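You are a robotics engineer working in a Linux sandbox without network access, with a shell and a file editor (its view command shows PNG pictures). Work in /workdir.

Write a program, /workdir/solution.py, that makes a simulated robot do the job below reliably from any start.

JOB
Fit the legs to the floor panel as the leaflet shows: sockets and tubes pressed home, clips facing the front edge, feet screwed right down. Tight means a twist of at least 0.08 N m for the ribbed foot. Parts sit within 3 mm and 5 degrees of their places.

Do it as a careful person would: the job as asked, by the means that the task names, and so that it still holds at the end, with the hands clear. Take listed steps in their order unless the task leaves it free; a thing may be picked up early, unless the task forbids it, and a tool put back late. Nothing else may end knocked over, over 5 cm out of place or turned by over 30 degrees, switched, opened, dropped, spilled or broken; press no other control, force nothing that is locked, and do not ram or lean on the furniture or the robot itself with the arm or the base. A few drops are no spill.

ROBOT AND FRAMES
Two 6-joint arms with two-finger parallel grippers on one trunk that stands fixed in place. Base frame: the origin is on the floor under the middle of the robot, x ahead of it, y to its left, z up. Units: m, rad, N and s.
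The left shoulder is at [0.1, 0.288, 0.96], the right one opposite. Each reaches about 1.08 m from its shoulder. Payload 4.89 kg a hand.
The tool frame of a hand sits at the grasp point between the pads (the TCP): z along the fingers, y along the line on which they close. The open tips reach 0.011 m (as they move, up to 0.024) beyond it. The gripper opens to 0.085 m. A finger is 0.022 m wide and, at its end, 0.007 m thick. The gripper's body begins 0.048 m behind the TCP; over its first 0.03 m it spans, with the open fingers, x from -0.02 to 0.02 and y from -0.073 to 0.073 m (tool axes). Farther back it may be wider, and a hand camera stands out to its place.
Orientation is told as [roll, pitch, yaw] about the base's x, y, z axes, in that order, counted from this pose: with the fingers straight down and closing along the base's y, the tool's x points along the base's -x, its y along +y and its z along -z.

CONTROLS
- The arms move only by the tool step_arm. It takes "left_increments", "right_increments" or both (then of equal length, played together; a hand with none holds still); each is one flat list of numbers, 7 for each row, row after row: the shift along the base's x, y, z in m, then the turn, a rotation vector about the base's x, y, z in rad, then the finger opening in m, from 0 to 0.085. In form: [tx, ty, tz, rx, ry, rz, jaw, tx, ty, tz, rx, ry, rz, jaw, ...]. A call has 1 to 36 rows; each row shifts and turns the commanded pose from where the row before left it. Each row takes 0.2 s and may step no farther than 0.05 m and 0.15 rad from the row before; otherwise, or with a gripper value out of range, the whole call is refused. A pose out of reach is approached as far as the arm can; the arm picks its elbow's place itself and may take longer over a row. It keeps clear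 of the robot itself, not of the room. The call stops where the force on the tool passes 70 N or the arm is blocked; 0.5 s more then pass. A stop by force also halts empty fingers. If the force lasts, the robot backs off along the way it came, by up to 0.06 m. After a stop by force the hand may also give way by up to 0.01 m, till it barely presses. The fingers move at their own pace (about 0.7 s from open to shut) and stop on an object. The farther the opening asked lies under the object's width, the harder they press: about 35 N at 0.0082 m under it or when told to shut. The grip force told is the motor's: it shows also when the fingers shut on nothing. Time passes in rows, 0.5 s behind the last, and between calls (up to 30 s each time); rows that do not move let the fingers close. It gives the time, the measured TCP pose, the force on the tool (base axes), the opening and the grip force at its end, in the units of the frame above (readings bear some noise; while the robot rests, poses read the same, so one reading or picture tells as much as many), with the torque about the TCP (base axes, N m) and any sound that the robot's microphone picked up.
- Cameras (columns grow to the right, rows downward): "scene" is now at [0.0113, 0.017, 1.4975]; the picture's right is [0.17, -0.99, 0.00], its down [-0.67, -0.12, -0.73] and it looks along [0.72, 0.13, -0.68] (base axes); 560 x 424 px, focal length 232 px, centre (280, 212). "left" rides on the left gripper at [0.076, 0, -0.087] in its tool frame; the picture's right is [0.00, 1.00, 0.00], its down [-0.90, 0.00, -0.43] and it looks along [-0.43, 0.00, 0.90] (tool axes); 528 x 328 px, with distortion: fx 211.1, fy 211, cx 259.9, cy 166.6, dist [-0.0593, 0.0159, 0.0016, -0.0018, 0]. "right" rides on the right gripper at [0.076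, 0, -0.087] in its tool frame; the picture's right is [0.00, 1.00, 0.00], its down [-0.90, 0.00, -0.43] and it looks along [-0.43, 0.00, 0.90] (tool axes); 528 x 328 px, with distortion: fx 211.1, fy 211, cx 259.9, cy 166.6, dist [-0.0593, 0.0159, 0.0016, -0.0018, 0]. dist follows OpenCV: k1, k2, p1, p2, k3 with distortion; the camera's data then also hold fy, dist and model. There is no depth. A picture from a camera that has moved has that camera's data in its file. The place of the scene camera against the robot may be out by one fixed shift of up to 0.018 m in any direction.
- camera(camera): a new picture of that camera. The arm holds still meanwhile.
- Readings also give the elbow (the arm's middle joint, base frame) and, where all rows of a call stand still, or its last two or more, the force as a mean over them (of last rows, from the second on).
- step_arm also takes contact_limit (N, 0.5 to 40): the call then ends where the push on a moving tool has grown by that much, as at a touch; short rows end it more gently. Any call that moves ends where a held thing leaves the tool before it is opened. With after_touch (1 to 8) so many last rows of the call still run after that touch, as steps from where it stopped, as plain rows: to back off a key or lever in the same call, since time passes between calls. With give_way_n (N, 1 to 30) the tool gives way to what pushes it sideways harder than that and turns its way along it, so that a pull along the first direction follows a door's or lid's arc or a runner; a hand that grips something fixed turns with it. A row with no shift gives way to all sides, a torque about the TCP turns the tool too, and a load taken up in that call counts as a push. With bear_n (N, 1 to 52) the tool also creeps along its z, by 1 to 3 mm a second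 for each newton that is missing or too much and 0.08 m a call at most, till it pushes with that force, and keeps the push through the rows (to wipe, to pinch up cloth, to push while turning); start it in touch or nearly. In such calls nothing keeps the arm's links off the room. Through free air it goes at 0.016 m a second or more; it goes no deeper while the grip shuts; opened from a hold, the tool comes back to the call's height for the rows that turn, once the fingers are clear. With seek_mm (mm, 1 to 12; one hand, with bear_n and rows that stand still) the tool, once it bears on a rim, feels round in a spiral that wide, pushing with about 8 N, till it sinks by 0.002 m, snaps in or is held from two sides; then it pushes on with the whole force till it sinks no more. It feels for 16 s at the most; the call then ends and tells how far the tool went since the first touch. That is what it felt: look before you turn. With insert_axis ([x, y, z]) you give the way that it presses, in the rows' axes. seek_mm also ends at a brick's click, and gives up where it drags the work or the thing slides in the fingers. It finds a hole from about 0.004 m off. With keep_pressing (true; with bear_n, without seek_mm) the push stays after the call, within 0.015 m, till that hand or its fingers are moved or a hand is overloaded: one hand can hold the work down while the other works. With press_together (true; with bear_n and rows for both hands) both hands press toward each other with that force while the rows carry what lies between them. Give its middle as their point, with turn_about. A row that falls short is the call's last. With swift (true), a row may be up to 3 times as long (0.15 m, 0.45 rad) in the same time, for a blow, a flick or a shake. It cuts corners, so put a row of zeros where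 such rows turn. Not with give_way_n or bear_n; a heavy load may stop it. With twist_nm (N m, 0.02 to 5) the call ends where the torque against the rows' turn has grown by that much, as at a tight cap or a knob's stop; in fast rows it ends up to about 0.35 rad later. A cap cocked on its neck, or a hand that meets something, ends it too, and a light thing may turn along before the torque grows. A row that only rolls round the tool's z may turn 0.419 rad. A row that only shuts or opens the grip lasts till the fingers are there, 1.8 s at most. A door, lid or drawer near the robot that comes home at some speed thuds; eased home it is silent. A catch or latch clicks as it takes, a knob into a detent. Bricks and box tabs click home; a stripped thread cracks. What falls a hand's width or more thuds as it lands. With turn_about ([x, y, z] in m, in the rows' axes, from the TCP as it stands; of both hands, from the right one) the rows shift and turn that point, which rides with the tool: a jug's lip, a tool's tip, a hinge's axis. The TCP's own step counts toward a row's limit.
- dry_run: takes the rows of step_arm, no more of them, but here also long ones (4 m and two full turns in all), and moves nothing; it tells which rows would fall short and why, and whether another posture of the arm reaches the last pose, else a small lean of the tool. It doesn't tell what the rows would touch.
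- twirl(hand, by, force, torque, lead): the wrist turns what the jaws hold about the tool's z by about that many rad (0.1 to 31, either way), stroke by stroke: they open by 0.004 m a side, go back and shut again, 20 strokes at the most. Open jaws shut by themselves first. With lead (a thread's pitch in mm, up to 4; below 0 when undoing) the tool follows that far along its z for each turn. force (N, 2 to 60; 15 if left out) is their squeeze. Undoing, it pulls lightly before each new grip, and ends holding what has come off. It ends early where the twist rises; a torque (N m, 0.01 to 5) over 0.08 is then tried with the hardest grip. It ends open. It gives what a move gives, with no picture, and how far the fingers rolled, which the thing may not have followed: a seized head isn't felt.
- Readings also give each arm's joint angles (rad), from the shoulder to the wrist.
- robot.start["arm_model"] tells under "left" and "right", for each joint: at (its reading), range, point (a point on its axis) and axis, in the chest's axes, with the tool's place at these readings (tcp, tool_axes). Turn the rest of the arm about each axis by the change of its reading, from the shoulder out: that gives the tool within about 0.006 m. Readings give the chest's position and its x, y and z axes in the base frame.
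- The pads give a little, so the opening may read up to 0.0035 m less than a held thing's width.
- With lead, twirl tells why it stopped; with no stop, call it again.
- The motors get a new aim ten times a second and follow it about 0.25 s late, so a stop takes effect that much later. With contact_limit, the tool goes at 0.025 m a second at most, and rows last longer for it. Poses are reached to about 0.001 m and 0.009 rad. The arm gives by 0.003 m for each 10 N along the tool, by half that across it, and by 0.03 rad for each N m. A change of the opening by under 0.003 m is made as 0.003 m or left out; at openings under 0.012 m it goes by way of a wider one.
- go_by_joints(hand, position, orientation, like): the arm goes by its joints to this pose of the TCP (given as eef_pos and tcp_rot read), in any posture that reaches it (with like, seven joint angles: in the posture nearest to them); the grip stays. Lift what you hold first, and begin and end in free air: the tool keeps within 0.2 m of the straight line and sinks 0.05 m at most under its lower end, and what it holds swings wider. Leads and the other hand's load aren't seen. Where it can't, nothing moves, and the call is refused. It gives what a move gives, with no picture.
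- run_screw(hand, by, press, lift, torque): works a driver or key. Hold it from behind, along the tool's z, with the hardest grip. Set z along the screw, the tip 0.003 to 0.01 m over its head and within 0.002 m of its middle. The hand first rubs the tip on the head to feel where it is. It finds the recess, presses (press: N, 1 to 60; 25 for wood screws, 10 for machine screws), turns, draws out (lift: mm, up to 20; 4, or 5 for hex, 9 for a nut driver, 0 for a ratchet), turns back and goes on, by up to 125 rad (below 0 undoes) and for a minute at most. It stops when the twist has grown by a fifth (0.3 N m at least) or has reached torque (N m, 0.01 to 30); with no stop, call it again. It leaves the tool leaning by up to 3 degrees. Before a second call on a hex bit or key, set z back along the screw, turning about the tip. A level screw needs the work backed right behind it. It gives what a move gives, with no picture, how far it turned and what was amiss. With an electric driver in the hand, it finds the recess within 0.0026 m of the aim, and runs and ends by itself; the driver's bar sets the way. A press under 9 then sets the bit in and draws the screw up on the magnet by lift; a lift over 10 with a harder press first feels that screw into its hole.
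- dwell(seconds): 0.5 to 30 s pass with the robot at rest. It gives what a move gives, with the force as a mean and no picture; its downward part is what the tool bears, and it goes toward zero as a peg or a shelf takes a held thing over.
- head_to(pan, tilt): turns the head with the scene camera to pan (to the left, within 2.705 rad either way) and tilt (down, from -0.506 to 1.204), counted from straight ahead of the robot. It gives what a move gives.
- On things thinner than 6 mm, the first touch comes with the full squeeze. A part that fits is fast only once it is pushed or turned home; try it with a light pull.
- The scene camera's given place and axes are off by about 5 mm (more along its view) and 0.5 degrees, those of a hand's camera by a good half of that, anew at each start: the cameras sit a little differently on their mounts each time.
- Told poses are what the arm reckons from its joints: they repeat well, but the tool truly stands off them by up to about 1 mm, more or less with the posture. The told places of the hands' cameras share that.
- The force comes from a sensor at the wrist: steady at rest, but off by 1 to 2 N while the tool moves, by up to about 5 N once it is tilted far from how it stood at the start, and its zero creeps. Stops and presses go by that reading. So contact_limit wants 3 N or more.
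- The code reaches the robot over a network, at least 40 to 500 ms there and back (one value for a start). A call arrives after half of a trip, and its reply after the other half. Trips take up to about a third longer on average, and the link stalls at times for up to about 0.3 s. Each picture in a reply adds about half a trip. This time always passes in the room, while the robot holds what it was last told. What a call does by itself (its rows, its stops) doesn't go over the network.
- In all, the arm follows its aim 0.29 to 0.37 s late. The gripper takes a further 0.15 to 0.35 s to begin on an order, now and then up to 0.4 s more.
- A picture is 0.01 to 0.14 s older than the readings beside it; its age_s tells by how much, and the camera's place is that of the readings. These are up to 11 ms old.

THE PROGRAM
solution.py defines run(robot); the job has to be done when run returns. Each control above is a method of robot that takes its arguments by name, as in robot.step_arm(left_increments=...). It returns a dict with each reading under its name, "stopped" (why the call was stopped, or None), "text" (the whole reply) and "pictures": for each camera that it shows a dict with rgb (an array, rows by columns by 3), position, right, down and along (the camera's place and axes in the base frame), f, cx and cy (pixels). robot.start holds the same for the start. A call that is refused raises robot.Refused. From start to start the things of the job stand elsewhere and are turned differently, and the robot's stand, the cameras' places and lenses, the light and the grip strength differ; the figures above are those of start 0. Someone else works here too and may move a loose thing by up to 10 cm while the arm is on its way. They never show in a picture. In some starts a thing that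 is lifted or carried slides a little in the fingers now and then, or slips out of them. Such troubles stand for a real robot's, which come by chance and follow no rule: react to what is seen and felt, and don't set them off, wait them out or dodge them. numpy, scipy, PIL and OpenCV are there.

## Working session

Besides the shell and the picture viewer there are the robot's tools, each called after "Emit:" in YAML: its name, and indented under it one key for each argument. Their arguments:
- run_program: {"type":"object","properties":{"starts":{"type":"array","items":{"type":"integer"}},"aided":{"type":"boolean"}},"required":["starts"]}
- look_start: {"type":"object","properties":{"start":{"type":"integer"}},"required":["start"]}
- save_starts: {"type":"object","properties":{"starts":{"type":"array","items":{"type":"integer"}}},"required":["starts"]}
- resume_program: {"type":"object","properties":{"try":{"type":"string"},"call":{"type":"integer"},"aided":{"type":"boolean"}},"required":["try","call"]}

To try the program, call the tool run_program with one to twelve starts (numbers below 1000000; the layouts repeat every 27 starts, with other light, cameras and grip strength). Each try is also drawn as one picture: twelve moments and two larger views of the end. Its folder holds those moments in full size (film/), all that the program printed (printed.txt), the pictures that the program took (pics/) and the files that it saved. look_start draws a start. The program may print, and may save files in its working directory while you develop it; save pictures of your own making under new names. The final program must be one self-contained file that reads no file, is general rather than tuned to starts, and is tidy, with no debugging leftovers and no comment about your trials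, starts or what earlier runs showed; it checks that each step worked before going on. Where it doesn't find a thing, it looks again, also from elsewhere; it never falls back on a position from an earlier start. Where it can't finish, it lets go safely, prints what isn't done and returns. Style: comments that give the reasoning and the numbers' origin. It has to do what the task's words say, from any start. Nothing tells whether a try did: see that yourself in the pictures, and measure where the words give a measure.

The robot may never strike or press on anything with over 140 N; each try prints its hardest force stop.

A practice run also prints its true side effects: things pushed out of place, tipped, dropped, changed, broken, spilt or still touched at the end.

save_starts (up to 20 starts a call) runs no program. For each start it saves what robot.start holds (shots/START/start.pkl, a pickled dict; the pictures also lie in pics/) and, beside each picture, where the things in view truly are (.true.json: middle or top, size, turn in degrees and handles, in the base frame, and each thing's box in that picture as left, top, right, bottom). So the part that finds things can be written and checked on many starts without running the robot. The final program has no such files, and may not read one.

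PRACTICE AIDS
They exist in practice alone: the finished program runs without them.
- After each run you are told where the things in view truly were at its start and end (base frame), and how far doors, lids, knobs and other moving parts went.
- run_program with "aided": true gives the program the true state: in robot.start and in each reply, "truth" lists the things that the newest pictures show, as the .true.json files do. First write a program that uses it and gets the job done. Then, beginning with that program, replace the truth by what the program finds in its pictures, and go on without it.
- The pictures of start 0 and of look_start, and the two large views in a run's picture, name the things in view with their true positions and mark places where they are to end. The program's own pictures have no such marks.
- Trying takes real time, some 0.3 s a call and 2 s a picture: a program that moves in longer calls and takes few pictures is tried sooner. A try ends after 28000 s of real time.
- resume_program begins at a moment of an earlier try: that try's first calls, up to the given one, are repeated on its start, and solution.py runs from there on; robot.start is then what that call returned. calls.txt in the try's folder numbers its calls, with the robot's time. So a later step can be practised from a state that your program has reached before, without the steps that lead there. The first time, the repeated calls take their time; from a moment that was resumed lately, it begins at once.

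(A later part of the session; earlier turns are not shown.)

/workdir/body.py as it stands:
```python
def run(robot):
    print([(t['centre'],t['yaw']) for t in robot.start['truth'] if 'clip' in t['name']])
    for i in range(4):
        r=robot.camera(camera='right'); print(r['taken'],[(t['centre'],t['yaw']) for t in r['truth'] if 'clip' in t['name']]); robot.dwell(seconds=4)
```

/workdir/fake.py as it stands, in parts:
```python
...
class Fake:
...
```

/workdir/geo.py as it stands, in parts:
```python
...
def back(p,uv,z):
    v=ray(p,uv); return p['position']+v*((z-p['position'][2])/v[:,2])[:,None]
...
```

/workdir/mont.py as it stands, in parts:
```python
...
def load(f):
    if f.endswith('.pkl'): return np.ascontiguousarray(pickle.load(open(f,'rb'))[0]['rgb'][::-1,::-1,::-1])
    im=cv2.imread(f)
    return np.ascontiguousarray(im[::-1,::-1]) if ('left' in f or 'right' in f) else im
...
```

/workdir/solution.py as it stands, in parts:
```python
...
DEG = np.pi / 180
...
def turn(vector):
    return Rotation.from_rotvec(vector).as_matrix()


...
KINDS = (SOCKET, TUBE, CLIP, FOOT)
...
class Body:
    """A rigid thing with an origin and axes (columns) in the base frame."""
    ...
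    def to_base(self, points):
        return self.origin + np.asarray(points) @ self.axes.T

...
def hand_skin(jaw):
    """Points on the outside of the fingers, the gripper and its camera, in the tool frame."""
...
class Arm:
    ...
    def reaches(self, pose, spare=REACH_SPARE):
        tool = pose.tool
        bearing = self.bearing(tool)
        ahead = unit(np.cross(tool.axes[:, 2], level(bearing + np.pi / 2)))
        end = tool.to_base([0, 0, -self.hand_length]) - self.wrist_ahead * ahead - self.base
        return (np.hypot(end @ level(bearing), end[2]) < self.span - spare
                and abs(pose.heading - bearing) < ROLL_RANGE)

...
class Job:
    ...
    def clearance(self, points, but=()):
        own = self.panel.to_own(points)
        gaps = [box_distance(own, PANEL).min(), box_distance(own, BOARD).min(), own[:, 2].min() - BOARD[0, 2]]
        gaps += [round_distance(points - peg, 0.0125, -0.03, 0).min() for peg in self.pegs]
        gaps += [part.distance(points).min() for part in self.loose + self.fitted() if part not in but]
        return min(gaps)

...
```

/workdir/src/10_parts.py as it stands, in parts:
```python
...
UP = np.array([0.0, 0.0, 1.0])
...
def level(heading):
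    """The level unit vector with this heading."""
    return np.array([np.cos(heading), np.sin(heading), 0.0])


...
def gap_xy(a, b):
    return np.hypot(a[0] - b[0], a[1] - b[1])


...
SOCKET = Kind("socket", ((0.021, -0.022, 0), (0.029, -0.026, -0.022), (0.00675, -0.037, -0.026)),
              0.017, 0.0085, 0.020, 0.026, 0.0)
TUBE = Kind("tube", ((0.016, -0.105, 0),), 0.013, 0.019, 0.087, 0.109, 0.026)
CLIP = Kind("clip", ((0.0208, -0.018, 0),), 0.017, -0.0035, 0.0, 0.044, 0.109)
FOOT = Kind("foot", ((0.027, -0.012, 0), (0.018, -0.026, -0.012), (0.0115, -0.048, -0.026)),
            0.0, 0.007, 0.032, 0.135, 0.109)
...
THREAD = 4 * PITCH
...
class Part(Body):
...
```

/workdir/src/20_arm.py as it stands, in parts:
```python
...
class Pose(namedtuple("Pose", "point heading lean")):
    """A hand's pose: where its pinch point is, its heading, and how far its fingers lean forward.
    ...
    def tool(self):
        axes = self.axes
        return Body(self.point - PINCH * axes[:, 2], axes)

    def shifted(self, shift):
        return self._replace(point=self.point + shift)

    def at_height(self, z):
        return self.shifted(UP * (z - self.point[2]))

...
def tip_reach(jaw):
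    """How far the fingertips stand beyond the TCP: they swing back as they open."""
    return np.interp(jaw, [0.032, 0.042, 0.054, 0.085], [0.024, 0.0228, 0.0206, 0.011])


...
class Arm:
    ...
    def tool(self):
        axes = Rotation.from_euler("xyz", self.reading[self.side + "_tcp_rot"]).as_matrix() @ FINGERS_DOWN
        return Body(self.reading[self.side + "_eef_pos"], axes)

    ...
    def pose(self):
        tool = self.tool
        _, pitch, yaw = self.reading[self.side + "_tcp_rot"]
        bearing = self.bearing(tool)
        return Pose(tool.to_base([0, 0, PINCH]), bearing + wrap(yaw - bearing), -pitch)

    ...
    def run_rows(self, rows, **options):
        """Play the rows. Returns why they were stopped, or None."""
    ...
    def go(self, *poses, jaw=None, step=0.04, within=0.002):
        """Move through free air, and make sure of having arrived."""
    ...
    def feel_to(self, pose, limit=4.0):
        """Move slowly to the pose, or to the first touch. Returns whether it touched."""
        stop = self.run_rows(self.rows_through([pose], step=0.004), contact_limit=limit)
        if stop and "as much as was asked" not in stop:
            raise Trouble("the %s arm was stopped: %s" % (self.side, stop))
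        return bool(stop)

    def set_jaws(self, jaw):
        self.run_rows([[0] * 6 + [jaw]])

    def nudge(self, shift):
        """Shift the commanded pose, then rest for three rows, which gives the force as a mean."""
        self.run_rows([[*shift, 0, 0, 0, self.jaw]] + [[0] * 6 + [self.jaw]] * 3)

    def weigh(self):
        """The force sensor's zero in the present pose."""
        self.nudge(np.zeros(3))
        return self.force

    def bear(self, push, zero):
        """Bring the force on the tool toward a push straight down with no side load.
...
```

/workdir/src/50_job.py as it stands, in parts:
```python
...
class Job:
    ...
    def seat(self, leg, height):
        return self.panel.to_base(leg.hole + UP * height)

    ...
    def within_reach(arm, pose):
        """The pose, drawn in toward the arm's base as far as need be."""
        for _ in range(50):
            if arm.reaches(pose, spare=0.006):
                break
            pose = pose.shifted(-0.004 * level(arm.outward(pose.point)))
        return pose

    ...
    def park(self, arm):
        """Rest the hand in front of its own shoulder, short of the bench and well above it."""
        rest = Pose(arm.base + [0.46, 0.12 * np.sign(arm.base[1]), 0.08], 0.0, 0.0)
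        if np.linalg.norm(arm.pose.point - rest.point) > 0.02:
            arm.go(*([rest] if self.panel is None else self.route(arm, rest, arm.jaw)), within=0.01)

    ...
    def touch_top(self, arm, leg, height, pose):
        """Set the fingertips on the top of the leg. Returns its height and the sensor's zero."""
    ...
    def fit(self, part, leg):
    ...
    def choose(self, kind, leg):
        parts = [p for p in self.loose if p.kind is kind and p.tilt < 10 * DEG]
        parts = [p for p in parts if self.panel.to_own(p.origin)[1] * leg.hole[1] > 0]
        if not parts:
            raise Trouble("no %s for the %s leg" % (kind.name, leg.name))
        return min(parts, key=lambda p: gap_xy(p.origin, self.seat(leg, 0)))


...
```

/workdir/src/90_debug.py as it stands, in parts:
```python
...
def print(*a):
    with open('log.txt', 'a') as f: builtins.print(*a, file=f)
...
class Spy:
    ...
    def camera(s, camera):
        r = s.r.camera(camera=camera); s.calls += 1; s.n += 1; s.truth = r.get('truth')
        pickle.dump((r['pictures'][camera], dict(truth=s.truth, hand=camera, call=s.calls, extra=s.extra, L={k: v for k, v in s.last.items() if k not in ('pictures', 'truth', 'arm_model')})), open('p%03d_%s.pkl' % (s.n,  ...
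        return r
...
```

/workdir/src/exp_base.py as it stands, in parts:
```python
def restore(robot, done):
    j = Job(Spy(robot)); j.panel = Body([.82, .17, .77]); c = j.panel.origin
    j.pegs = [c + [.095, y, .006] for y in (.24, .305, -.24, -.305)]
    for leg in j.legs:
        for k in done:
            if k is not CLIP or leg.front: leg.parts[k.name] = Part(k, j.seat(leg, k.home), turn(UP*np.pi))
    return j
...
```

```bash
cd /workdir && sed -n 262,268p runs/025_start9/calls.txt; cat > src/exp6.py <<'E'
def run(robot):
    j = restore(robot, (SOCKET, TUBE, CLIP), .22); arm = j.arms[0]; leg = j.legs[0]; arm.jaw = .036
    leg.parts['foot'] = Part(FOOT, j.seat(leg, FOOT.home + THREAD))
    z = FOOT.home + .0142; h0 = -.3; lean = .17
    def top(tag):
        arm.go(arm.pose.at_height(max(arm.pose.point[2], .77 + z + .025)))
        h, zero = j.touch_top(arm, leg, z, Pose(arm.pose.point, h0, lean)); print(tag, 'top', round(1000*(h - z), 1), arm.sounds)
        pushed = np.zeros(3)
        for push in (10, 20, 30, 40, 45): pushed += arm.bear(push, zero); print('    ', (arm.force - zero).round(1), round(arm.pose.point[2], 4), arm.opening, arm.sounds)
        arm.nudge(-pushed); arm.nudge(UP*.008); print('    off', arm.sounds)
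        return 'snap' in arm.sounds
    def grab():
        p = Pose(j.seat(leg, z - FOOT.pinch), h0, lean); arm.go(p.shifted(UP*.03), jaw=.068); arm.go(p, within=.0007); zero = arm.weigh(); arm.set_jaws(0); return p, zero
    arm.nudge(UP*.01); arm.nudge(UP*0); print('lifted', arm.sounds)
    if top('plain'): return
    for d in ([1, 0, 0], [-1, 0, 0], [0, 1, 0], [0, -1, 0]):
        p, zero = grab(); arm.nudge(np.array(d)*.003); print('wiggle', d, (arm.force - zero).round(1)); arm.nudge(-np.array(d)*.003); arm.set_jaws(.068); arm.weigh(); print('   ', arm.sounds)
        if 'snap' in arm.sounds: return
    for lift in (.005, .012, .03):
        p, zero = grab(); arm.nudge(UP*lift); print('lift', lift, (arm.force - zero).round(1))
        j.robot.camera(camera='left'); print([(t['name'], t['centre'], t['yaw']) for t in j.robot.truth if gap_xy(t['centre'], j.seat(leg, 0)) < .01])
        arm.feel_to(arm.pose.shifted(-UP*(lift + .004))); print('   lowered to', round(1000*(arm.pose.point[2] - p.point[2]), 1), arm.sounds); arm.set_jaws(.068); arm.weigh()
        if top('after lift'): return
E
sed -i 's/^def restore(robot, done):/def restore(robot, done, y0=.17):/; s/Body(\[.82, .17, .77\])/Body([.82, y0, .77])/' src/exp_base.py
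cat > mk_exp.sh <<'E'
cd /workdir && cat src/10_parts.py src/20_arm.py src/50_job.py src/90_debug.py src/95_truth.py src/exp_base.py src/$1.py > solution.py && python3 -c "import solution"
E
sh mk_exp.sh exp6
```

```text
262 461.3 s step_arm
263 462.9 s step_arm
264 464.3 s step_arm
265 469.5 s step_arm
266 477.5 s step_arm
267 480.3 s step_arm
268 488.3 s step_arm
```

Emit:
resume_program:
  try: "025_start9"
  call: 265
  aided: true

```text
start 9: the program ran to its end; ended at 494 s after 15 calls; force stops 0; side effects: none; picture: runs/026_start9/film.png
truly, at the start (base frame, m): plinth clip middle [0.913, 0.598, 0.766], turned -90.0 degrees; plinth clip middle [0.913, -0.158, 0.766], turned -90.0 degrees; leg socket middle [0.727, 0.482, 0.771], turned -90.0 degrees; leg tube middle [0.915, 0.46, 0.804], turned -90.0 degrees; ribbed foot middle [0.82, 0.482, 0.778], turned -90.0 degrees; leg socket middle [0.727, 0.577, 0.771], turned -90.0 degrees; leg tube middle [0.915, 0.525, 0.804], turned -90.0 degrees; ribbed foot middle [0.82, 0.577, 0.778], turned -90.0 degrees; leg socket middle [0.727, -0.042, 0.771], turned -90.0 degrees; leg tube middle [0.915, -0.02, 0.804], turned -90.0 degrees; ribbed foot middle [0.82, -0.042, 0.778], turned -90.0 degrees; leg socket middle [0.727, -0.137, 0.771], turned -90.0 degrees; leg tube middle [0.915, -0.085, 0.804], turned -90.0 degrees; ribbed foot middle [0.82, -0.137, 0.778], turned -90.0 degrees
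truly, at the end (base frame, m): plinth clip middle [0.743, 0.355, 0.81], turned -91.0 degrees; plinth clip middle [0.744, 0.085, 0.81], turned -90.0 degrees; leg socket middle [0.89, 0.355, 0.778], turned -100.0 degrees; leg tube middle [0.89, 0.355, 0.827], turned -117.0 degrees; ribbed foot middle [0.82, 0.482, 0.778], turned -90.0 degrees; leg socket middle [0.75, 0.355, 0.778], turned -108.0 degrees; leg tube middle [0.75, 0.355, 0.827], turned -102.0 degrees; ribbed foot middle [0.82, 0.577, 0.778], turned -90.0 degrees; leg socket middle [0.891, 0.085, 0.778], turned -78.0 degrees; leg tube middle [0.891, 0.084, 0.827], turned -80.0 degrees; ribbed foot middle [0.891, 0.084, 0.896], turned 141.0 degrees; leg socket middle [0.751, 0.085, 0.778], turned -77.0 degrees; leg tube middle [0.751, 0.085, 0.827], turned -75.0 degrees; ribbed foot middle [0.82, -0.137, 0.778], turned -90.0 degrees; unit floor panel middle [0.82, 0.22, 0.761], turned -90.0 degrees; leg kit board middle [0.815, 0.22, 0.758], turned -90.0 degrees
```

```bash
cd /workdir && cat $(ls -d runs/* | tail -1)/log.txt | cut -c1-200
```

```text
      [call 1 471.1 heard 'snap']
lifted ['snap']
plain top 0.7 ['snap']
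     [-0.8  0.5  6.2] 0.9335 0.0224 ['snap']
      [call 10 484.9 heard 'pop']
     [-1.7  0.5 15.4] 0.9333 0.0224 ['snap', 'pop']
     [-1.9  1.  25.4] 0.9332 0.0228 ['snap', 'pop']
     [-2.6  0.6 35.3] 0.9328 0.0218 ['snap', 'pop']
     [-2.5  1.1 41. ] 0.9327 0.0221 ['snap', 'pop']
      [call 14 491.9 STOP stopped in row 4 (left hand): the held thing left the tool; the commanded pose is now the measured one]
    off ['snap', 'pop']
```

```bash
cd /workdir && sed -i "s/return 'snap' in arm.sounds/return arm.sounds[-1:] == ['snap']/; s/if 'snap' in arm.sounds: return/if arm.sounds[-1:] == ['snap']: return/; s/arm.nudge(-pushed); arm.nudge(UP\*.008); print/arm.nudge(-pushed); arm.nudge(UP*.008); arm.nudge(UP*.004); print/; s/print('lifted', arm.sounds)/print('lifted', arm.sounds)\n    if arm.sounds: return/; s/z = FOOT.home + .0142/z = FOOT.home + .0126/" src/exp6.py && sh mk_exp.sh exp6
```

```text
(no output)
```

Emit:
resume_program:
  try: "025_start9"
  call: 267
  aided: true

```text
start 9: the program ran to its end; ended at 660 s after 120 calls; force stops 0; side effects: none; picture: runs/027_start9/film.png
truly, at the start (base frame, m): plinth clip middle [0.913, 0.598, 0.766], turned -90.0 degrees; plinth clip middle [0.913, -0.158, 0.766], turned -90.0 degrees; leg socket middle [0.727, 0.482, 0.771], turned -90.0 degrees; leg tube middle [0.915, 0.46, 0.804], turned -90.0 degrees; ribbed foot middle [0.82, 0.482, 0.778], turned -90.0 degrees; leg socket middle [0.727, 0.577, 0.771], turned -90.0 degrees; leg tube middle [0.915, 0.525, 0.804], turned -90.0 degrees; ribbed foot middle [0.82, 0.577, 0.778], turned -90.0 degrees; leg socket middle [0.727, -0.042, 0.771], turned -90.0 degrees; leg tube middle [0.915, -0.02, 0.804], turned -90.0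 degrees; ribbed foot middle [0.82, -0.042, 0.778], turned -90.0 degrees; leg socket middle [0.727, -0.137, 0.771], turned -90.0 degrees; leg tube middle [0.915, -0.085, 0.804], turned -90.0 degrees; ribbed foot middle [0.82, -0.137, 0.778], turned -90.0 degrees
truly, at the end (base frame, m): plinth clip middle [0.744, 0.085, 0.81], turned -90.0 degrees; leg socket middle [0.89, 0.355, 0.778], turned -100.0 degrees; leg tube middle [0.89, 0.355, 0.827], turned -117.0 degrees; leg socket middle [0.891, 0.085, 0.778], turned -78.0 degrees; leg tube middle [0.891, 0.085, 0.827], turned -80.0 degrees; ribbed foot middle [0.891, 0.085, 0.894], turned 6.0 degrees; leg socket middle [0.751, 0.084, 0.778], turned -77.0 degrees; leg tube middle [0.751, 0.084, 0.827], turned -75.0 degrees; ribbed foot middle [0.82, -0.137, 0.778], turned -90.0 degrees; unit floor panel middle [0.82, 0.22, 0.761], turned -90.0 degrees; leg kit board middle [0.815, 0.22, 0.758], turned -90.0 degrees; leg leaflet middle [1.081, 0.293, 0.873], turned -91.0 degrees
```

```bash
cd /workdir && cat $(ls -d runs/* | tail -1)/log.txt | cut -c1-200
```

```text
lifted []
plain top 0.5 []
     [-0.2  0.1  6.7] 0.9317 0.0224 []
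     [-0.4  0.8 15.7] 0.9316 0.0224 []
     [-1.9  1.2 24.4] 0.9317 0.0228 []
     [-4.6  0.9 36.3] 0.9318 0.0221 []
     [-4.1  1.2 41.7] 0.9316 0.0221 []
      [call 14 502.8 STOP stopped in row 4 (left hand): the held thing left the tool; the commanded pose is now the measured one]
    off []
wiggle [1, 0, 0] [-1.9 -0.9  0.2]
    []
wiggle [-1, 0, 0] [ 1.7 -0.4 -0.5]
    []
wiggle [0, 1, 0] [-0.5 -2.5  2.2]
    []
wiggle [0, -1, 0] [-0.1  2.   2.2]
    []
lift 0.005 [ 0.   0.3 -0.9]
[('leg socket', [0.891, 0.085, 0.778], -78.0), ('leg tube', [0.891, 0.085, 0.83], -81.0), ('ribbed foot', [0.891, 0.085, 0.898], 3.0)]
   lowered to 2.0 []
after lift top 1.9 []
     [ 0.  -0.4  5.4] 0.933 0.0221 []
     [-0.2 -0.2 16. ] 0.9323 0.0221 []
     [-2.3  1.  24. ] 0.9318 0.0224 []
     [-3.5  1.  35.6] 0.9317 0.0228 []
     [-3.7  1.2 42.3] 0.9317 0.0218 []
      [call 70 584.5 STOP stopped in row 3 (left hand): the held thing left the tool; the commanded pose is now the measured one]
    off []
lift 0.012 [-0.2  0.5 -1.1]
[('leg socket', [0.891, 0.085, 0.778], -78.0), ('leg tube', [0.891, 0.085, 0.838], -80.0), ('ribbed foot', [0.891, 0.085, 0.906], 4.0)]
   lowered to 1.5 []
after lift top 1.8 []
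     [-0.3  0.5  7.7] 0.933 0.0221 []
     [-0.4  0.3 15.8] 0.9328 0.0221 []
     [-1.5  0.4 23. ] 0.9316 0.0224 []
     [-2.9  0.7 34. ] 0.9317 0.0228 []
     [-3.2  1.2 41.4] 0.9316 0.0218 []
      [call 93 618.9 STOP stopped in row 4 (left hand): the held thing left the tool; the commanded pose is now the measured one]
    off []
lift 0.03 [-0.8 -0.1 -1.2]
[('leg socket', [0.891, 0.085, 0.778], -78.0), ('leg tube', [0.891, 0.085, 0.856], -80.0), ('ribbed foot', [0.891, 0.085, 0.924], 4.0)]
   lowered to 1.9 []
after lift top 2.0 []
     [0.  0.3 6.8] 0.9332 0.0224 []
     [-0.7  0.3 14.7] 0.9327 0.0224 []
     [-2.5  0.7 24.6] 0.9317 0.0228 []
     [-4.  -1.9 36. ] 0.9315 0.0187 []
     [-4.3  0.1 40.5] 0.9316 0.0187 []
      [call 118 656.5 STOP stopped in row 4 (left hand): the held thing left the tool; the commanded pose is now the measured one]
    off []
```

```bash
cd /workdir && cat > src/exp7.py <<'E'
def run(robot):
    j = restore(robot, (SOCKET, TUBE, CLIP), .22); arm = j.arms[0]; leg = j.legs[0]; arm.jaw = .036
    print(arm.pose, arm.force)
    for i in range(8):
        arm.nudge(UP*.002); print(i, arm.pose.point, arm.force, arm.sounds)
        if arm.sounds: break
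E
sh mk_exp.sh exp7; python3 - <<'E'
import re
s=open('/workdir/src/90_debug.py').read()
if 'import sys' not in s:
    print('ok')
E
```

```text
ok
```

Emit:
resume_program:
  try: "025_start9"
  call: 265

```text
start 9: the program ran to its end; ended at 473 s after 2 calls; force stops 0; side effects: none; picture: runs/028_start9/film.png
truly, at the start (base frame, m): plinth clip middle [0.913, 0.598, 0.766], turned -90.0 degrees; plinth clip middle [0.913, -0.158, 0.766], turned -90.0 degrees; leg socket middle [0.727, 0.482, 0.771], turned -90.0 degrees; leg tube middle [0.915, 0.46, 0.804], turned -90.0 degrees; ribbed foot middle [0.82, 0.482, 0.778], turned -90.0 degrees; leg socket middle [0.727, 0.577, 0.771], turned -90.0 degrees; leg tube middle [0.915, 0.525, 0.804], turned -90.0 degrees; ribbed foot middle [0.82, 0.577, 0.778], turned -90.0 degrees; leg socket middle [0.727, -0.042, 0.771], turned -90.0 degrees; leg tube middle [0.915, -0.02, 0.804], turned -90.0 degrees; ribbed foot middle [0.82, -0.042, 0.778], turned -90.0 degrees; leg socket middle [0.727, -0.137, 0.771], turned -90.0 degrees; leg tube middle [0.915, -0.085, 0.804], turned -90.0 degrees; ribbed foot middle [0.82, -0.137, 0.778], turned -90.0 degrees
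truly, at the end (base frame, m): plinth clip middle [0.743, 0.355, 0.81], turned -91.0 degrees; plinth clip middle [0.744, 0.085, 0.81], turned -90.0 degrees; leg socket middle [0.89, 0.355, 0.778], turned -100.0 degrees; leg tube middle [0.89, 0.355, 0.827], turned -117.0 degrees; ribbed foot middle [0.82, 0.482, 0.778], turned -90.0 degrees; leg socket middle [0.75, 0.355, 0.778], turned -108.0 degrees; leg tube middle [0.75, 0.355, 0.827], turned -102.0 degrees; ribbed foot middle [0.82, 0.577, 0.778], turned -90.0 degrees; leg socket middle [0.89, 0.085, 0.778], turned -78.0 degrees; leg tube middle [0.891, 0.084, 0.827], turned -80.0 degrees; ribbed foot middle [0.891, 0.084, 0.896], turned 141.0 degrees; leg socket middle [0.75, 0.085, 0.778], turned -77.0 degrees; leg tube middle [0.75, 0.085, 0.827], turned -75.0 degrees; ribbed foot middle [0.82, -0.137, 0.778], turned -90.0 degrees; unit floor panel middle [0.82, 0.22, 0.761], turned -90.0 degrees; leg kit board middle [0.815, 0.22, 0.758], turned -90.0 degrees
```

Emit:
resume_program:
  try: "025_start9"
  call: 266

```text
start 9: the program ran to its end; ended at 479 s after 1 calls; force stops 0; side effects: none; picture: runs/029_start9/film.png
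truly, at the start (base frame, m): plinth clip middle [0.913, 0.598, 0.766], turned -90.0 degrees; plinth clip middle [0.913, -0.158, 0.766], turned -90.0 degrees; leg socket middle [0.727, 0.482, 0.771], turned -90.0 degrees; leg tube middle [0.915, 0.46, 0.804], turned -90.0 degrees; ribbed foot middle [0.82, 0.482, 0.778], turned -90.0 degrees; leg socket middle [0.727, 0.577, 0.771], turned -90.0 degrees; leg tube middle [0.915, 0.525, 0.804], turned -90.0 degrees; ribbed foot middle [0.82, 0.577, 0.778], turned -90.0 degrees; leg socket middle [0.727, -0.042, 0.771], turned -90.0 degrees; leg tube middle [0.915, -0.02, 0.804], turned -90.0 degrees; ribbed foot middle [0.82, -0.042, 0.778], turned -90.0 degrees; leg socket middle [0.727, -0.137, 0.771], turned -90.0 degrees; leg tube middle [0.915, -0.085, 0.804], turned -90.0 degrees; ribbed foot middle [0.82, -0.137, 0.778], turned -90.0 degrees
truly, at the end (base frame, m): plinth clip middle [0.743, 0.355, 0.81], turned -91.0 degrees; plinth clip middle [0.744, 0.085, 0.81], turned -90.0 degrees; leg socket middle [0.89, 0.355, 0.778], turned -100.0 degrees; leg tube middle [0.89, 0.355, 0.827], turned -117.0 degrees; ribbed foot middle [0.82, 0.482, 0.778], turned -90.0 degrees; leg socket middle [0.75, 0.355, 0.778], turned -108.0 degrees; leg tube middle [0.75, 0.355, 0.827], turned -102.0 degrees; ribbed foot middle [0.82, 0.577, 0.778], turned -90.0 degrees; leg socket middle [0.89, 0.085, 0.778], turned -78.0 degrees; leg tube middle [0.891, 0.084, 0.827], turned -80.0 degrees; ribbed foot middle [0.891, 0.084, 0.895], turned 61.0 degrees; leg socket middle [0.75, 0.085, 0.778], turned -77.0 degrees; leg tube middle [0.75, 0.085, 0.827], turned -75.0 degrees; ribbed foot middle [0.82, -0.137, 0.778],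 turned -90.0 degrees; unit floor panel middle [0.82, 0.22, 0.761], turned -90.0 degrees; leg kit board middle [0.815, 0.22, 0.758], turned -90.0 degrees
```

```bash
cd /workdir && for d in $(ls -d runs/* | tail -2); do echo $d; cat $d/log.txt | cut -c1-200; done
```

```text
runs/028_start9
Pose(point=array([0.88891265, 0.07605902, 0.93219402]), heading=np.float64(-1.686), lean=0.18) [ 1.1 -0.4  5. ]
0 [0.88879523 0.07606113 0.93229393] [ 1.3 -0.1  1. ] []
      [call 2 472.6 heard 'snap']
1 [0.88879523 0.07626113 0.93429393] [ 0.9  0.  -0.4] ['snap']
runs/029_start9
Pose(point=array([0.89718569, 0.07996896, 0.93138763]), heading=np.float64(-0.5929999999999997), lean=0.177) [0.3 0.9 2.7]
      [call 1 479.1 heard 'snap']
0 [0.89729889 0.08006775 0.93238975] [ 0.1  0.1 -0.6] ['snap']
```

```bash
cd /workdir && grep -n -i -B3 -A3 -E "twirl|rolled" runs/017_start2/printed.txt | cut -c1-260 | head -40; sed -n 250,256p runs/017_start2/calls.txt; grep -n "twirl" aided1.py body.py lib0.py | cut -c1-200; python3 -c "
import pickle,numpy as np
s=pickle.load(open('shots/0/start.pkl','rb')); m=s['arm_model']['right']
for k,v in m.items(): print(k, np.round(v,3).tolist() if not isinstance(v,str) else v)"
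```

```text
61-      heard pop 346.5
62-   touch 0.9251 346.5 [0.8903 0.3048 0.9259] [-0.003, 0.0, 0.002] F [-0.4  0.8  1.2] o 0.0541 31.3
63-      STOP it has come off its thread and is still held
64:   twirl it has come off its thread and is still held 5.76 3
65-   tw 364.6 [0.89   0.3048 0.9239] [-0.002, -0.002, -2.616] F [-1.   0.1  2.4] o 0.0541 30.8
66-      heard snap 366.3
67-   -> [('leg socket', [0.89, 0.305, 0.778], -90.0, 0), ('leg tube', [0.89, 0.304, 0.827], 160.0, 0), ('ribbed foot', [0.89, 0.304, 0.895], -60.0, 0)]
--
70-      heard pop 392.8
71-   touch 0.9252 392.8 [0.7496 0.3042 0.9253] [0.006, 0.002, -0.002] F [-0.5 -0.1  1.6] o 0.0541 32.1
72-      STOP it has come off its thread and is still held
73:   twirl it has come off its thread and is still held 17.314 7
74-   tw 455.2 [0.7498 0.3046 0.917 ] [0.019, 0.0, -1.616] F [-0.8  0.8  0.6] o 0.0541 31.8
75-      heard snap 456.8
76-   -> [('plinth clip', [0.743, 0.305, 0.81], -92.0, 0), ('leg socket', [0.75, 0.305, 0.778], -90.0, 0), ('leg tube', [0.749, 0.305, 0.827], 172.0, 0), ('ribbed foot', [0.749, 0.305, 0.887], -2.0, 0)]
250 342.9 s camera
251 344.0 s step_arm
252 345.0 s step_arm
253 346.5 s step_arm
254 364.6 s twirl
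255 366.3 s step_arm
256 367.5 s step_arm
aided1.py:114:                            a.note(robot.twirl(hand=h,by=28 if i==0 else 6,force=10 if k else 20,torque=.25,lead=4)); a.jaw=.066
aided1.py:115:                            print('   twirl',a.L['stopped'],a.L['fingers rolled'],a.L['strokes']); a.log('tw')
at [0.436, 0.326, 0.0, 1.522, 1.848, 1.571, 0.436]
range [[-2.967, 2.967], [-1.658, 1.955], [0.0, 0.0], [0.035, 2.862], [-1.152, 4.765], [-2.967, 2.967], [-3.054, 3.054]]
point [[0.06, -0.42, 0.0], [0.002, -0.295, 0.0], [0.002, -0.295, 0.0], [0.18, -0.356, 0.403], [0.522, -0.197, 0.296], [0.468, -0.082, 0.296], [0.559, -0.04, 0.196]]
axis [[0.0, 0.0, 1.0], [-0.422, 0.906, 0.0], [0.0, 0.0, 0.0], [-0.422, 0.906, 0.0], [0.422, -0.906, 0.0], [-0.906, -0.422, -0.0], [0.0, -0.0, -1.0]]Traceback (most recent call last):
  File "<string>", line 4, in <module>
    for k,v in m.items(): print(k, np.round(v,3).tolist() if not isinstance(v,str) else v)
                                   ~~~~~~~~^^^^^
    return _wrapfunc(a, 'round', decimals=decimals, out=out)
    return _wrapit(obj, method, *args, **kwds)
    result = getattr(arr, method)(*args, **kwds)
numpy._core._exceptions._UFuncOutputCastingError: Cannot cast ufunc 'multiply' output from dtype('float64') to dtype('bool') with casting rule 'same_kind'
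```

```bash
cd /workdir && cat > src/exp7.py <<'E'
def run(robot):
    j = restore(robot, (SOCKET, TUBE, CLIP), .22); arm = j.arms[0]; leg = j.legs[0]; arm.jaw = jaw = .036
    print(arm.pose, arm.force)
    Z = [0]*6 + [jaw]
    def R(x, y, z): return [x, y, z, 0, 0, 0, jaw]
    for i in range(3):
        arm.run_rows([R(0, 0, .008)] + [Z]*8 + [R(0, 0, -.003)]*3 + [Z]*2 + [R(.001, 0, 0)]*2 + [Z]*3 + [R(-.001, 0, 0)]*2 + [R(0, 0, .001)] + [Z]*2)
        print(i, arm.pose.point, arm.force, repr(arm.reading.get('heard')), [l for l in arm.reading['text'].split('\n') if 'heard' in l])
    arm.nudge(UP*.008); print(arm.sounds)
E
sh mk_exp.sh exp7
```

```text
(no output)
```

Emit:
resume_program:
  try: "025_start9"
  call: 265

```text
start 9: the program ran to its end; ended at 488 s after 4 calls; force stops 0; side effects: none; picture: runs/030_start9/film.png
truly, at the start (base frame, m): plinth clip middle [0.913, 0.598, 0.766], turned -90.0 degrees; plinth clip middle [0.913, -0.158, 0.766], turned -90.0 degrees; leg socket middle [0.727, 0.482, 0.771], turned -90.0 degrees; leg tube middle [0.915, 0.46, 0.804], turned -90.0 degrees; ribbed foot middle [0.82, 0.482, 0.778], turned -90.0 degrees; leg socket middle [0.727, 0.577, 0.771], turned -90.0 degrees; leg tube middle [0.915, 0.525, 0.804], turned -90.0 degrees; ribbed foot middle [0.82, 0.577, 0.778], turned -90.0 degrees; leg socket middle [0.727, -0.042, 0.771], turned -90.0 degrees; leg tube middle [0.915, -0.02, 0.804], turned -90.0 degrees; ribbed foot middle [0.82, -0.042, 0.778], turned -90.0 degrees; leg socket middle [0.727, -0.137, 0.771], turned -90.0 degrees; leg tube middle [0.915, -0.085, 0.804], turned -90.0 degrees; ribbed foot middle [0.82, -0.137, 0.778], turned -90.0 degrees
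truly, at the end (base frame, m): plinth clip middle [0.743, 0.355, 0.81], turned -91.0 degrees; plinth clip middle [0.744, 0.085, 0.81], turned -90.0 degrees; leg socket middle [0.89, 0.355, 0.778], turned -100.0 degrees; leg tube middle [0.89, 0.355, 0.827], turned -117.0 degrees; ribbed foot middle [0.82, 0.482, 0.778], turned -90.0 degrees; leg socket middle [0.75, 0.355, 0.778], turned -108.0 degrees; leg tube middle [0.75, 0.355, 0.827], turned -102.0 degrees; ribbed foot middle [0.82, 0.577, 0.778], turned -90.0 degrees; leg socket middle [0.89, 0.085, 0.778], turned -78.0 degrees; leg tube middle [0.891, 0.084, 0.827], turned -80.0 degrees; ribbed foot middle [0.891, 0.084, 0.896], turned 141.0 degrees; leg socket middle [0.75, 0.085, 0.778], turned -77.0 degrees; leg tube middle [0.75, 0.085, 0.827], turned -75.0 degrees; ribbed foot middle [0.82, -0.137, 0.778], turned -90.0 degrees; unit floor panel middle [0.82, 0.22, 0.761], turned -90.0 degrees; leg kit board middle [0.815, 0.22, 0.758], turned -90.0 degrees
```

```bash
cd /workdir && for d in $(ls -d runs/* | tail -1); do echo $d; cat $d/log.txt | cut -c1-200; done
```

```text
runs/030_start9
Pose(point=array([0.88891265, 0.07605902, 0.93219402]), heading=np.float64(-1.686), lean=0.18) [ 1.1 -0.4  5. ]
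      [call 1 475.1 heard 'snap']
0 [0.88870501 0.07635999 0.93229397] [-0.3 -1.1  3.5] 'snap' ['heard: snap']
      [call 2 480.6 heard 'pop']
1 [0.88870073 0.07656039 0.93219397] [ 0.4 -0.3  3.4] 'pop' ['heard: pop']
2 [0.88870501 0.07675999 0.93229397] [ 0.  -0.4  3.6] None []
['snap', 'pop']
```

```bash
cd /workdir && cat > /tmp/t1.py <<'E'
import sys; sys.path.insert(0,'/workdir')
import numpy as np, os
import solution as S, fake
from solution import *
for n,y0 in ((9,.22),(0,.17)):
    j=S.Job(fake.Fake(n)); j.panel=Body([.82,y0,.77]); j.pegs=[j.panel.origin+[.095,y,.006] for y in (.24,.305,-.24,-.305)]
    for leg in j.legs:
        for k in KINDS:
            if k is not CLIP or leg.front: leg.parts[k.name]=Part(k,j.seat(leg,k.home),turn(UP*np.pi))
    j.loose=[Part(FOOT,[.82,y0+y,.802]) for y in (.262,.357,-.357)]
    for leg in j.legs:
        for arm in j.arms:
            res=[]
            for lean in (45,55,65,75):
              for z in (.066,.075,.085):
                for h in np.arange(-1.6,1.61,.2):
                    p=Pose(j.seat(leg,z),h,lean*DEG)
                    if not arm.reaches(p): continue
                    sk=hand_skin(.044); t=p.tool
                    c=min(j.clearance(t.to_base(sk-[0,0,b]),[leg.parts['tube']]) for b in (0,.02,.04))
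                    res.append((round(c,4),lean,z,round(h,1)))
            res.sort(reverse=True); print(n,leg.name,arm.side,res[:3], len([r for r in res if r[0]>.006]))
E
python3 /tmp/t1.py | sed 's/np.float64//g'
```

```text
(no output)
```

```bash
cd /workdir && sed -i 's/^from solution import \*/from solution import *\ndel print/' /tmp/t1.py && rm -f log.txt && python3 /tmp/t1.py | sed 's/np.float64//g'
```

```text
9 rear right left [((0.0129), 65, 0.066, (1.0)), ((0.0129), 65, 0.066, (-1.0)), ((0.0129), 65, 0.066, (-1.2))] 47
9 rear right right [((0.0129), 65, 0.066, (1.4)), ((0.0129), 65, 0.066, (1.2)), ((0.0129), 65, 0.066, (1.0))] 41
9 rear left left [((0.0129), 65, 0.066, (1.6)), ((0.0129), 65, 0.066, (1.4)), ((0.0129), 65, 0.066, (1.2))] 52
9 rear left right [] 0
9 front right left [((0.0114), 75, 0.085, (1.4)), ((0.0114), 75, 0.085, (1.2)), ((0.0114), 75, 0.085, (1.0))] 130
9 front right right [((0.0114), 75, 0.085, (1.6)), ((0.0114), 75, 0.085, (1.4)), ((0.0114), 75, 0.085, (1.2))] 115
9 front left left [((0.0114), 75, 0.085, (1.0)), ((0.0114), 75, 0.085, (0.8)), ((0.0114), 75, 0.085, (0.6))] 134
9 front left right [((0.0114), 75, 0.085, (1.0)), ((0.0114), 75, 0.085, (0.8)), ((0.0114), 75, 0.085, (0.6))] 44
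0 rear right left [((0.0129), 65, 0.066, (1.0)), ((0.0129), 65, 0.066, (-1.0)), ((0.0129), 65, 0.066, (-1.2))] 44
0 rear right right [((0.0129), 65, 0.066, (1.4)), ((0.0129), 65, 0.066, (1.2)), ((0.0129), 65, 0.066, (1.0))] 42
0 rear left left [((0.0129), 65, 0.066, (1.4)), ((0.0129), 65, 0.066, (1.2)), ((0.0129), 65, 0.066, (1.0))] 49
0 rear left right [] 0
0 front right left [((0.0114), 75, 0.085, (1.2)), ((0.0114), 75, 0.085, (1.0)), ((0.0114), 75, 0.085, (0.8))] 123
0 front right right [((0.0114), 75, 0.085, (1.6)), ((0.0114), 75, 0.085, (1.4)), ((0.0114), 75, 0.085, (1.2))] 119
0 front left left [((0.0114), 75, 0.085, (1.0)), ((0.0114), 75, 0.085, (0.8)), ((0.0114), 75, 0.085, (0.6))] 134
0 front left right [((0.0114), 75, 0.085, (1.0)), ((0.0114), 75, 0.085, (0.8)), ((0.0114), 75, 0.085, (0.6))] 67
```

```bash
cd /workdir && cat > src/exp7.py <<'E'
def run(robot):
    j = restore(robot, (SOCKET, TUBE, CLIP), .22); arm = j.arms[0]; leg = j.legs[0]; arm.jaw = jaw = .036
    leg.parts['foot'] = Part(FOOT, j.seat(leg, FOOT.home + THREAD)); z = FOOT.home + .0126
    arm.nudge(UP*.02)
    p = Pose(j.seat(leg, .07), -1.0, 60*DEG); back = p.shifted(-.06*level(-1.0) + UP*.005)
    def side():
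        arm.go(j.within_reach(arm, arm.pose.at_height(.98))); arm.go(back.at_height(.98), back, jaw=.046); arm.go(p, step=.015, within=.0007)
        zero = arm.weigh(); arm.set_jaws(0); arm.weigh(); print('grip', arm.opening, arm.reading['left_grasp_force'], (arm.force - zero).round(1), arm.sounds); return zero
    def push(zero):
        for f in (5, 10, 15, 20, 25, 30):
            arm.bear(f, zero); print('    ', f, (arm.force - zero).round(1), ((arm.pose.point - p.point)*1000).round(1), arm.sounds)
            if arm.sounds[-1:] == ['snap']: break
        arm.bear(3, zero); return arm.sounds[-1:] == ['snap']
    zero = side()
    if not push(zero):
        arm.set_jaws(.046); arm.weigh(); print('open', arm.sounds); arm.go(p, within=.0007); arm.set_jaws(0)
        arm.nudge(UP*.005); print('lifted', (arm.force - zero).round(1)); arm.feel_to(p.shifted(-UP*.002)); print(((arm.pose.point - p.point)*1000).round(1)); push(zero)
    arm.set_jaws(.046); arm.go(back); arm.go(back.at_height(.98)); print('left', arm.sounds)
    q = Pose(j.seat(leg, z - FOOT.pinch), -.3, .17); arm.go(j.within_reach(arm, q.at_height(.98)), jaw=.068)
    for i in range(6):
        arm.go(q, within=.0007); zero = arm.weigh(); arm.set_jaws(0); d = np.array([0, .003*(-1)**i, 0]); arm.nudge(d); f = arm.force - zero; arm.nudge(-d); arm.set_jaws(.068); arm.weigh(); print(i, f.round(1), arm.sounds)
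E
sh mk_exp.sh exp7
```

```text
(no output)
```

Emit:
resume_program:
  try: "025_start9"
  call: 267

```text
start 9: the program crashed; ended at 491 s after 7 calls; force stops 0; side effects: legs tube1 is still touched; picture: runs/031_start9/film.png
truly, at the start (base frame, m): plinth clip middle [0.913, 0.598, 0.766], turned -90.0 degrees; plinth clip middle [0.913, -0.158, 0.766], turned -90.0 degrees; leg socket middle [0.727, 0.482, 0.771], turned -90.0 degrees; leg tube middle [0.915, 0.46, 0.804], turned -90.0 degrees; ribbed foot middle [0.82, 0.482, 0.778], turned -90.0 degrees; leg socket middle [0.727, 0.577, 0.771], turned -90.0 degrees; leg tube middle [0.915, 0.525, 0.804], turned -90.0 degrees; ribbed foot middle [0.82, 0.577, 0.778], turned -90.0 degrees; leg socket middle [0.727, -0.042, 0.771], turned -90.0 degrees; leg tube middle [0.915, -0.02, 0.804], turned -90.0 degrees; ribbed foot middle [0.82, -0.042, 0.778], turned -90.0 degrees; leg socket middle [0.727, -0.137, 0.771], turned -90.0 degrees; leg tube middle [0.915, -0.085, 0.804], turned -90.0 degrees; ribbed foot middle [0.82, -0.137, 0.778], turned -90.0 degrees
truly, at the end (base frame, m): plinth clip middle [0.746, 0.351, 0.81], turned -94.0 degrees; plinth clip middle [0.745, 0.083, 0.81], turned -90.0 degrees; leg socket middle [0.892, 0.353, 0.778], turned -100.0 degrees; leg tube middle [0.892, 0.353, 0.827], turned -117.0 degrees; ribbed foot middle [0.821, 0.48, 0.778], turned -90.0 degrees; leg socket middle [0.752, 0.353, 0.778], turned -108.0 degrees; leg tube middle [0.755, 0.349, 0.829], turned -106.0 degrees; ribbed foot middle [0.821, 0.575, 0.778], turned -90.0 degrees; leg socket middle [0.892, 0.083, 0.778], turned -78.0 degrees; leg tube middle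 [0.892, 0.082, 0.827], turned -81.0 degrees; ribbed foot middle [0.892, 0.082, 0.894], turned 3.0 degrees; leg socket middle [0.752, 0.083, 0.778], turned -77.0 degrees; leg tube middle [0.752, 0.083, 0.827], turned -75.0 degrees; ribbed foot middle [0.821, -0.139, 0.778], turned -90.0 degrees; unit floor panel middle [0.822, 0.218, 0.761], turned -90.0 degrees; leg kit board middle [0.816, 0.218, 0.758], turned -90.0 degrees
Traceback (most recent call last):
  File "solution.py", line 836, in run
    zero = side()
  File "solution.py", line 829, in side
    arm.go(j.within_reach(arm, arm.pose.at_height(.98))); arm.go(back.at_height(.98), back, jaw=.046); arm.go(p, step=.015, within=.0007)
                                                                                                       ~~~~~~^^^^^^^^^^^^^^^^^^^^^^^^^^^^
  File "solution.py", line 310, in go
    raise Trouble("the %s arm fell %.0f mm short" % (self.side, 1000 * miss))
<run_path>.Trouble: the left arm fell 3 mm short
```

```bash
cd /workdir && for d in $(ls -d runs/* | tail -1); do echo $d; cat $d/log.txt | cut -c1-200; done
```

```text
runs/031_start9
      [call 4 487.8 heard 'pop']
```

```bash
cd /workdir && ls runs/031_start9/film | tail -4; python3 -c "
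from PIL import Image
im=Image.open('runs/031_start9/film.png'); print(im.size)"
```

```text
08_489s.png
09_491s.png
10_491s.png
11_491s.png
(1280, 1000)
```

View /workdir/runs/031_start9/film.png

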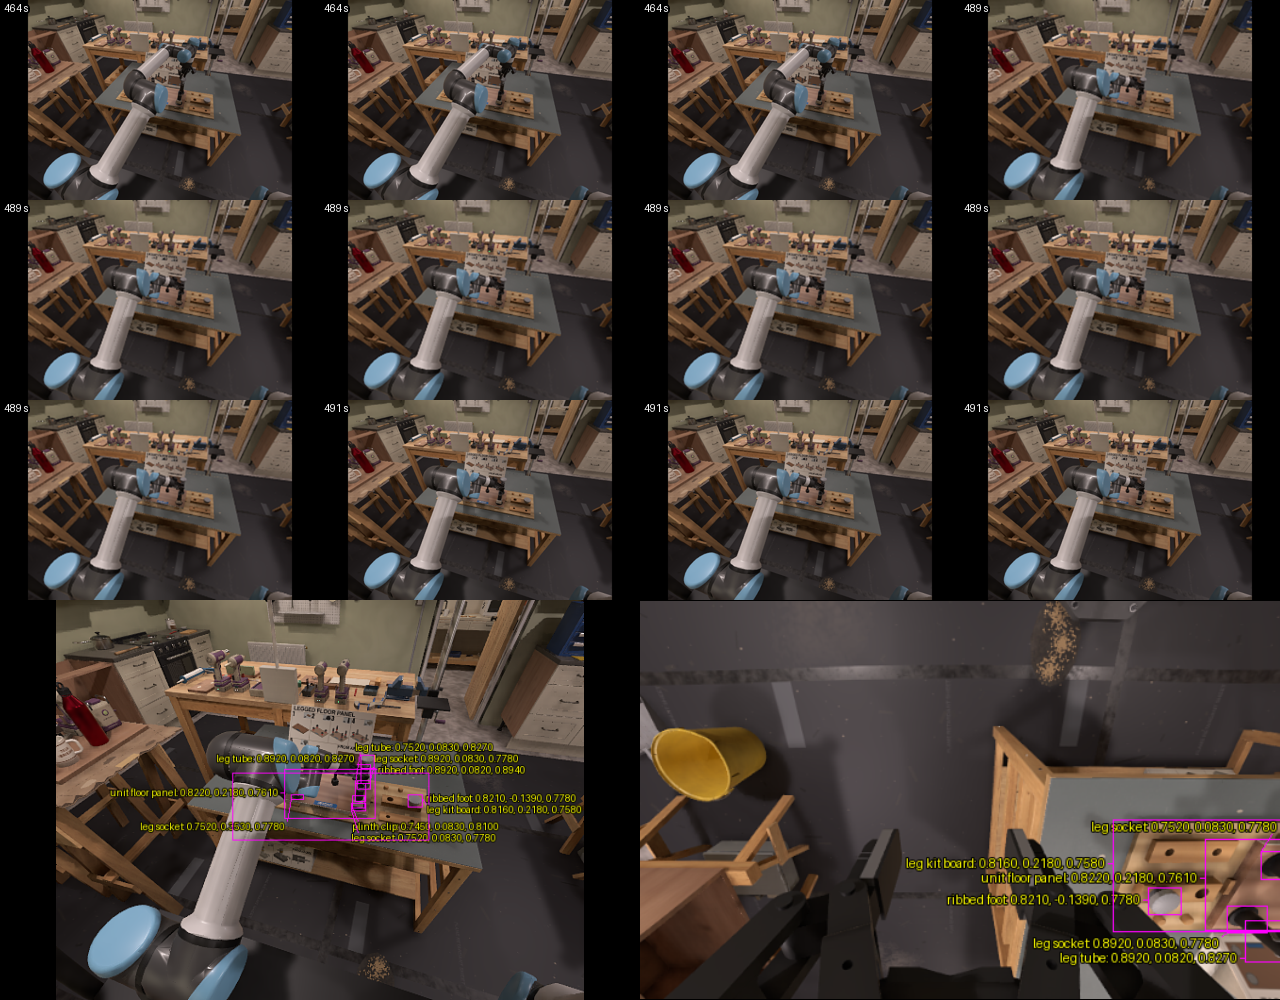

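```bash
cd /workdir && python3 - <<'E'
s=open('src/exp7.py').read()
s=s.replace("    p = Pose(j.seat(leg, .07), -1.0, 60*DEG); back = p.shifted(-.06*level(-1.0) + UP*.005)","    j.park(arm); arm = j.arms[1]\n    p = Pose(j.seat(leg, .075), 1.0, 55*DEG); back = p.shifted(-.06*level(1.0) + UP*.005)")
s=s.replace("arm.reading['left_grasp_force']","arm.reading['right_grasp_force']")
s=s.replace("    q = Pose(","    j.park(arm); arm = j.arms[0]; arm.sounds.clear()\n    q = Pose(")
open('src/exp7.py','w').write(s)
E
sh mk_exp.sh exp7
```

```text
(no output)
```

Emit:
resume_program:
  try: "025_start9"
  call: 267

```text
start 9: the program ran to its end; ended at 591 s after 63 calls; force stops 0; side effects: none; picture: runs/032_start9/film.png
truly, at the start (base frame, m): plinth clip middle [0.913, 0.598, 0.766], turned -90.0 degrees; plinth clip middle [0.913, -0.158, 0.766], turned -90.0 degrees; leg socket middle [0.727, 0.482, 0.771], turned -90.0 degrees; leg tube middle [0.915, 0.46, 0.804], turned -90.0 degrees; ribbed foot middle [0.82, 0.482, 0.778], turned -90.0 degrees; leg socket middle [0.727, 0.577, 0.771], turned -90.0 degrees; leg tube middle [0.915, 0.525, 0.804], turned -90.0 degrees; ribbed foot middle [0.82, 0.577, 0.778], turned -90.0 degrees; leg socket middle [0.727, -0.042, 0.771], turned -90.0 degrees; leg tube middle [0.915, -0.02, 0.804], turned -90.0 degrees; ribbed foot middle [0.82, -0.042, 0.778], turned -90.0 degrees; leg socket middle [0.727, -0.137, 0.771], turned -90.0 degrees; leg tube middle [0.915, -0.085, 0.804], turned -90.0 degrees; ribbed foot middle [0.82, -0.137, 0.778], turned -90.0 degrees
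truly, at the end (base frame, m): plinth clip middle [0.743, 0.355, 0.81], turned -91.0 degrees; plinth clip middle [0.744, 0.085, 0.81], turned -90.0 degrees; leg socket middle [0.89, 0.355, 0.778], turned -100.0 degrees; leg tube middle [0.89, 0.355, 0.827], turned -117.0 degrees; ribbed foot middle [0.82, 0.482, 0.778], turned -90.0 degrees; leg socket middle [0.75, 0.355, 0.778], turned -108.0 degrees; leg tube middle [0.75, 0.355, 0.827], turned -102.0 degrees; ribbed foot middle [0.82, 0.577, 0.778], turned -90.0 degrees; leg socket middle [0.89, 0.085, 0.778], turned -78.0 degrees; leg tube middle [0.89, 0.084, 0.827], turned -80.0 degrees; ribbed foot middle [0.89, 0.084, 0.894], turned 4.0 degrees; leg socket middle [0.75, 0.085, 0.778], turned -77.0 degrees; leg tube middle [0.75, 0.085, 0.827], turned -75.0 degrees; ribbed foot middle [0.82, -0.137, 0.778], turned -90.0 degrees; unit floor panel middle [0.82, 0.22, 0.761], turned -90.0 degrees; leg kit board middle [0.815, 0.22, 0.758], turned -90.0 degrees
```

```bash
cd /workdir && for d in $(ls -d runs/* | tail -1); do echo $d; cat $d/log.txt | cut -c1-200; done
```

```text
runs/032_start9
grip 0.0313 35.1 [ 0.3 -0.4  0.3] []
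     5 [ 0.1 -0.1  3.9] [ 0.4  0.1 -0.1] []
     10 [-1.6 -2.1  5.7] [ 0.7  0.5 -0.1] []
     15 [-2.3 -2.8 10.4] [ 0.7  0.5 -0.1] []
     20 [-0.5 -2.  13.3] [ 0.6  0.5 -0.2] []
      [call 13 508.1 heard 'snap']
     25 [-3.4 -2.9 18.1] [ 0.7  0.5 -0.2] ['snap']
left ['snap']
      [call 24 531.3 heard 'pop']
0 [-0.5 -2.9  0.1] ['pop']
1 [0.  2.6 2.7] ['pop']
2 [-0.5 -1.3 -0.3] ['pop']
3 [-0.4  2.5  0.1] ['pop']
4 [-0.8 -3.1  0. ] ['pop']
5 [-0.5  2.3  2.4] ['pop']
```

```bash
cd /workdir && for s in 3 4 5 9; do grep -n "^foot rear right" -A3 runs/025_start$s/log.txt | head -3 | cut -c1-100; done; awk '$2>425 && $2<475' runs/025_start3/calls.txt | head -30 | paste - - - -; cat > src/exp8.py <<'E'
def tighten(self, arm, leg, lean, middle):
    jaw = .040; edge = np.array([0.011 * np.sign(lean), 0, tip_reach(jaw)])
    top = self.seat(leg, FOOT.home)
    def tips_at(z, heading):
        pose = Pose(np.zeros(3), heading, lean)
        return pose.shifted(np.append(top[:2], z) - pose.tool.to_base(edge))
    for push in (6, 9, 12):
        arm.go(tips_at(top[2] + .005, middle), jaw=jaw); zero = arm.weigh(); m0 = M(arm)
        arm.feel_to(tips_at(top[2] - .006, middle), limit=3)
        for _ in range(2): arm.bear(push, zero)
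        print('   push', push, (arm.force - zero).round(1), (M(arm) - m0).round(2), arm.sounds)
        for k in range(3):
            a, b = tips_at(0, middle - .08*k).tool, tips_at(0, middle - .08*(k + 1)).tool
            arm.run_rows([[*(b.origin - a.origin), 0, 0, -.08, jaw]] + [[0]*6 + [jaw]]*2)
            print('        ', (arm.force - zero).round(1), (M(arm) - m0).round(3), arm.sounds)
        arm.nudge(UP*.012); arm.weigh()
    arm.go(arm.pose.shifted(UP*.01), jaw=.068)
Job.tighten = tighten
def run(robot):
    j = restore(robot, (SOCKET, TUBE, CLIP)); c = j.panel.origin
    j.loose = [Part(FOOT, c + [0, y, .032]) for y in (.262, .357, -.357, -.262)]
    for leg in j.legs: print(leg.name); j.fit(j.choose(FOOT, leg), leg)
E
sh mk_exp.sh exp8
```

```text
85:foot rear right
86-    493.5 l hover | [ 0.82   -0.0932  0.8397] h-0.42 l5.8 F[ 1.3 -0.4 -0.4] o0.0744
87-    503.9 l held [-0.6  0.   0.1] tilt 1 dyaw 0.0 | [0.879  0.0422 0.9811] h-0.27 l5.9 F[ 0.3 -0.
70:foot rear right
71-    432.9 l hover | [ 0.8197 -0.092   0.8401] h-0.41 l5.9 F[ 0.6 -0.8 -0.8] o0.0740
72-    443.6 l held [0.8 0.2 0.4] tilt 1 dyaw 0.0 | [0.8759 0.0407 0.9812] h-0.26 l5.8 F[ 0.   0.5 -
85:foot rear right
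86-    481.6 l hover | [ 0.8203 -0.0921  0.8403] h-0.42 l5.9 F[ 0.  -0.5  0.5] o0.0744
87-    492.0 l held [0.7 0.8 0.5] tilt 0 dyaw 0.0 | [0.8791 0.0388 0.9808] h-0.25 l6.4 F[ 0.5 -0.4 -
84:foot rear right
85-    439.6 l hover | [ 0.8193 -0.0425  0.8404] h-0.37 l5.6 F[-0.1 -0.2  0.6] o0.0745
86-    449.4 l held [ 0.2 -0.3  0.5] tilt 0 dyaw 0.0 | [0.8901 0.0856 0.9808] h-0.21 l6.1 F[-0.8 -0.
229 428.9 s step_arm	230 429.1 s camera	231 430.4 s step_arm	232 432.8 s step_arm
233 435.0 s step_arm	234 436.5 s step_arm	235 441.0 s step_arm	236 441.2 s camera
237 442.8 s step_arm	238 444.5 s step_arm	239 446.2 s step_arm	240 451.1 s step_arm
241 452.3 s step_arm	242 453.8 s step_arm	243 454.1 s camera	244 459.5 s step_arm
245 464.8 s step_arm	246 465.1 s camera	247 466.3 s step_arm	248 468.8 s step_arm
249 470.9 s step_arm	250 472.4 s step_arm		
```

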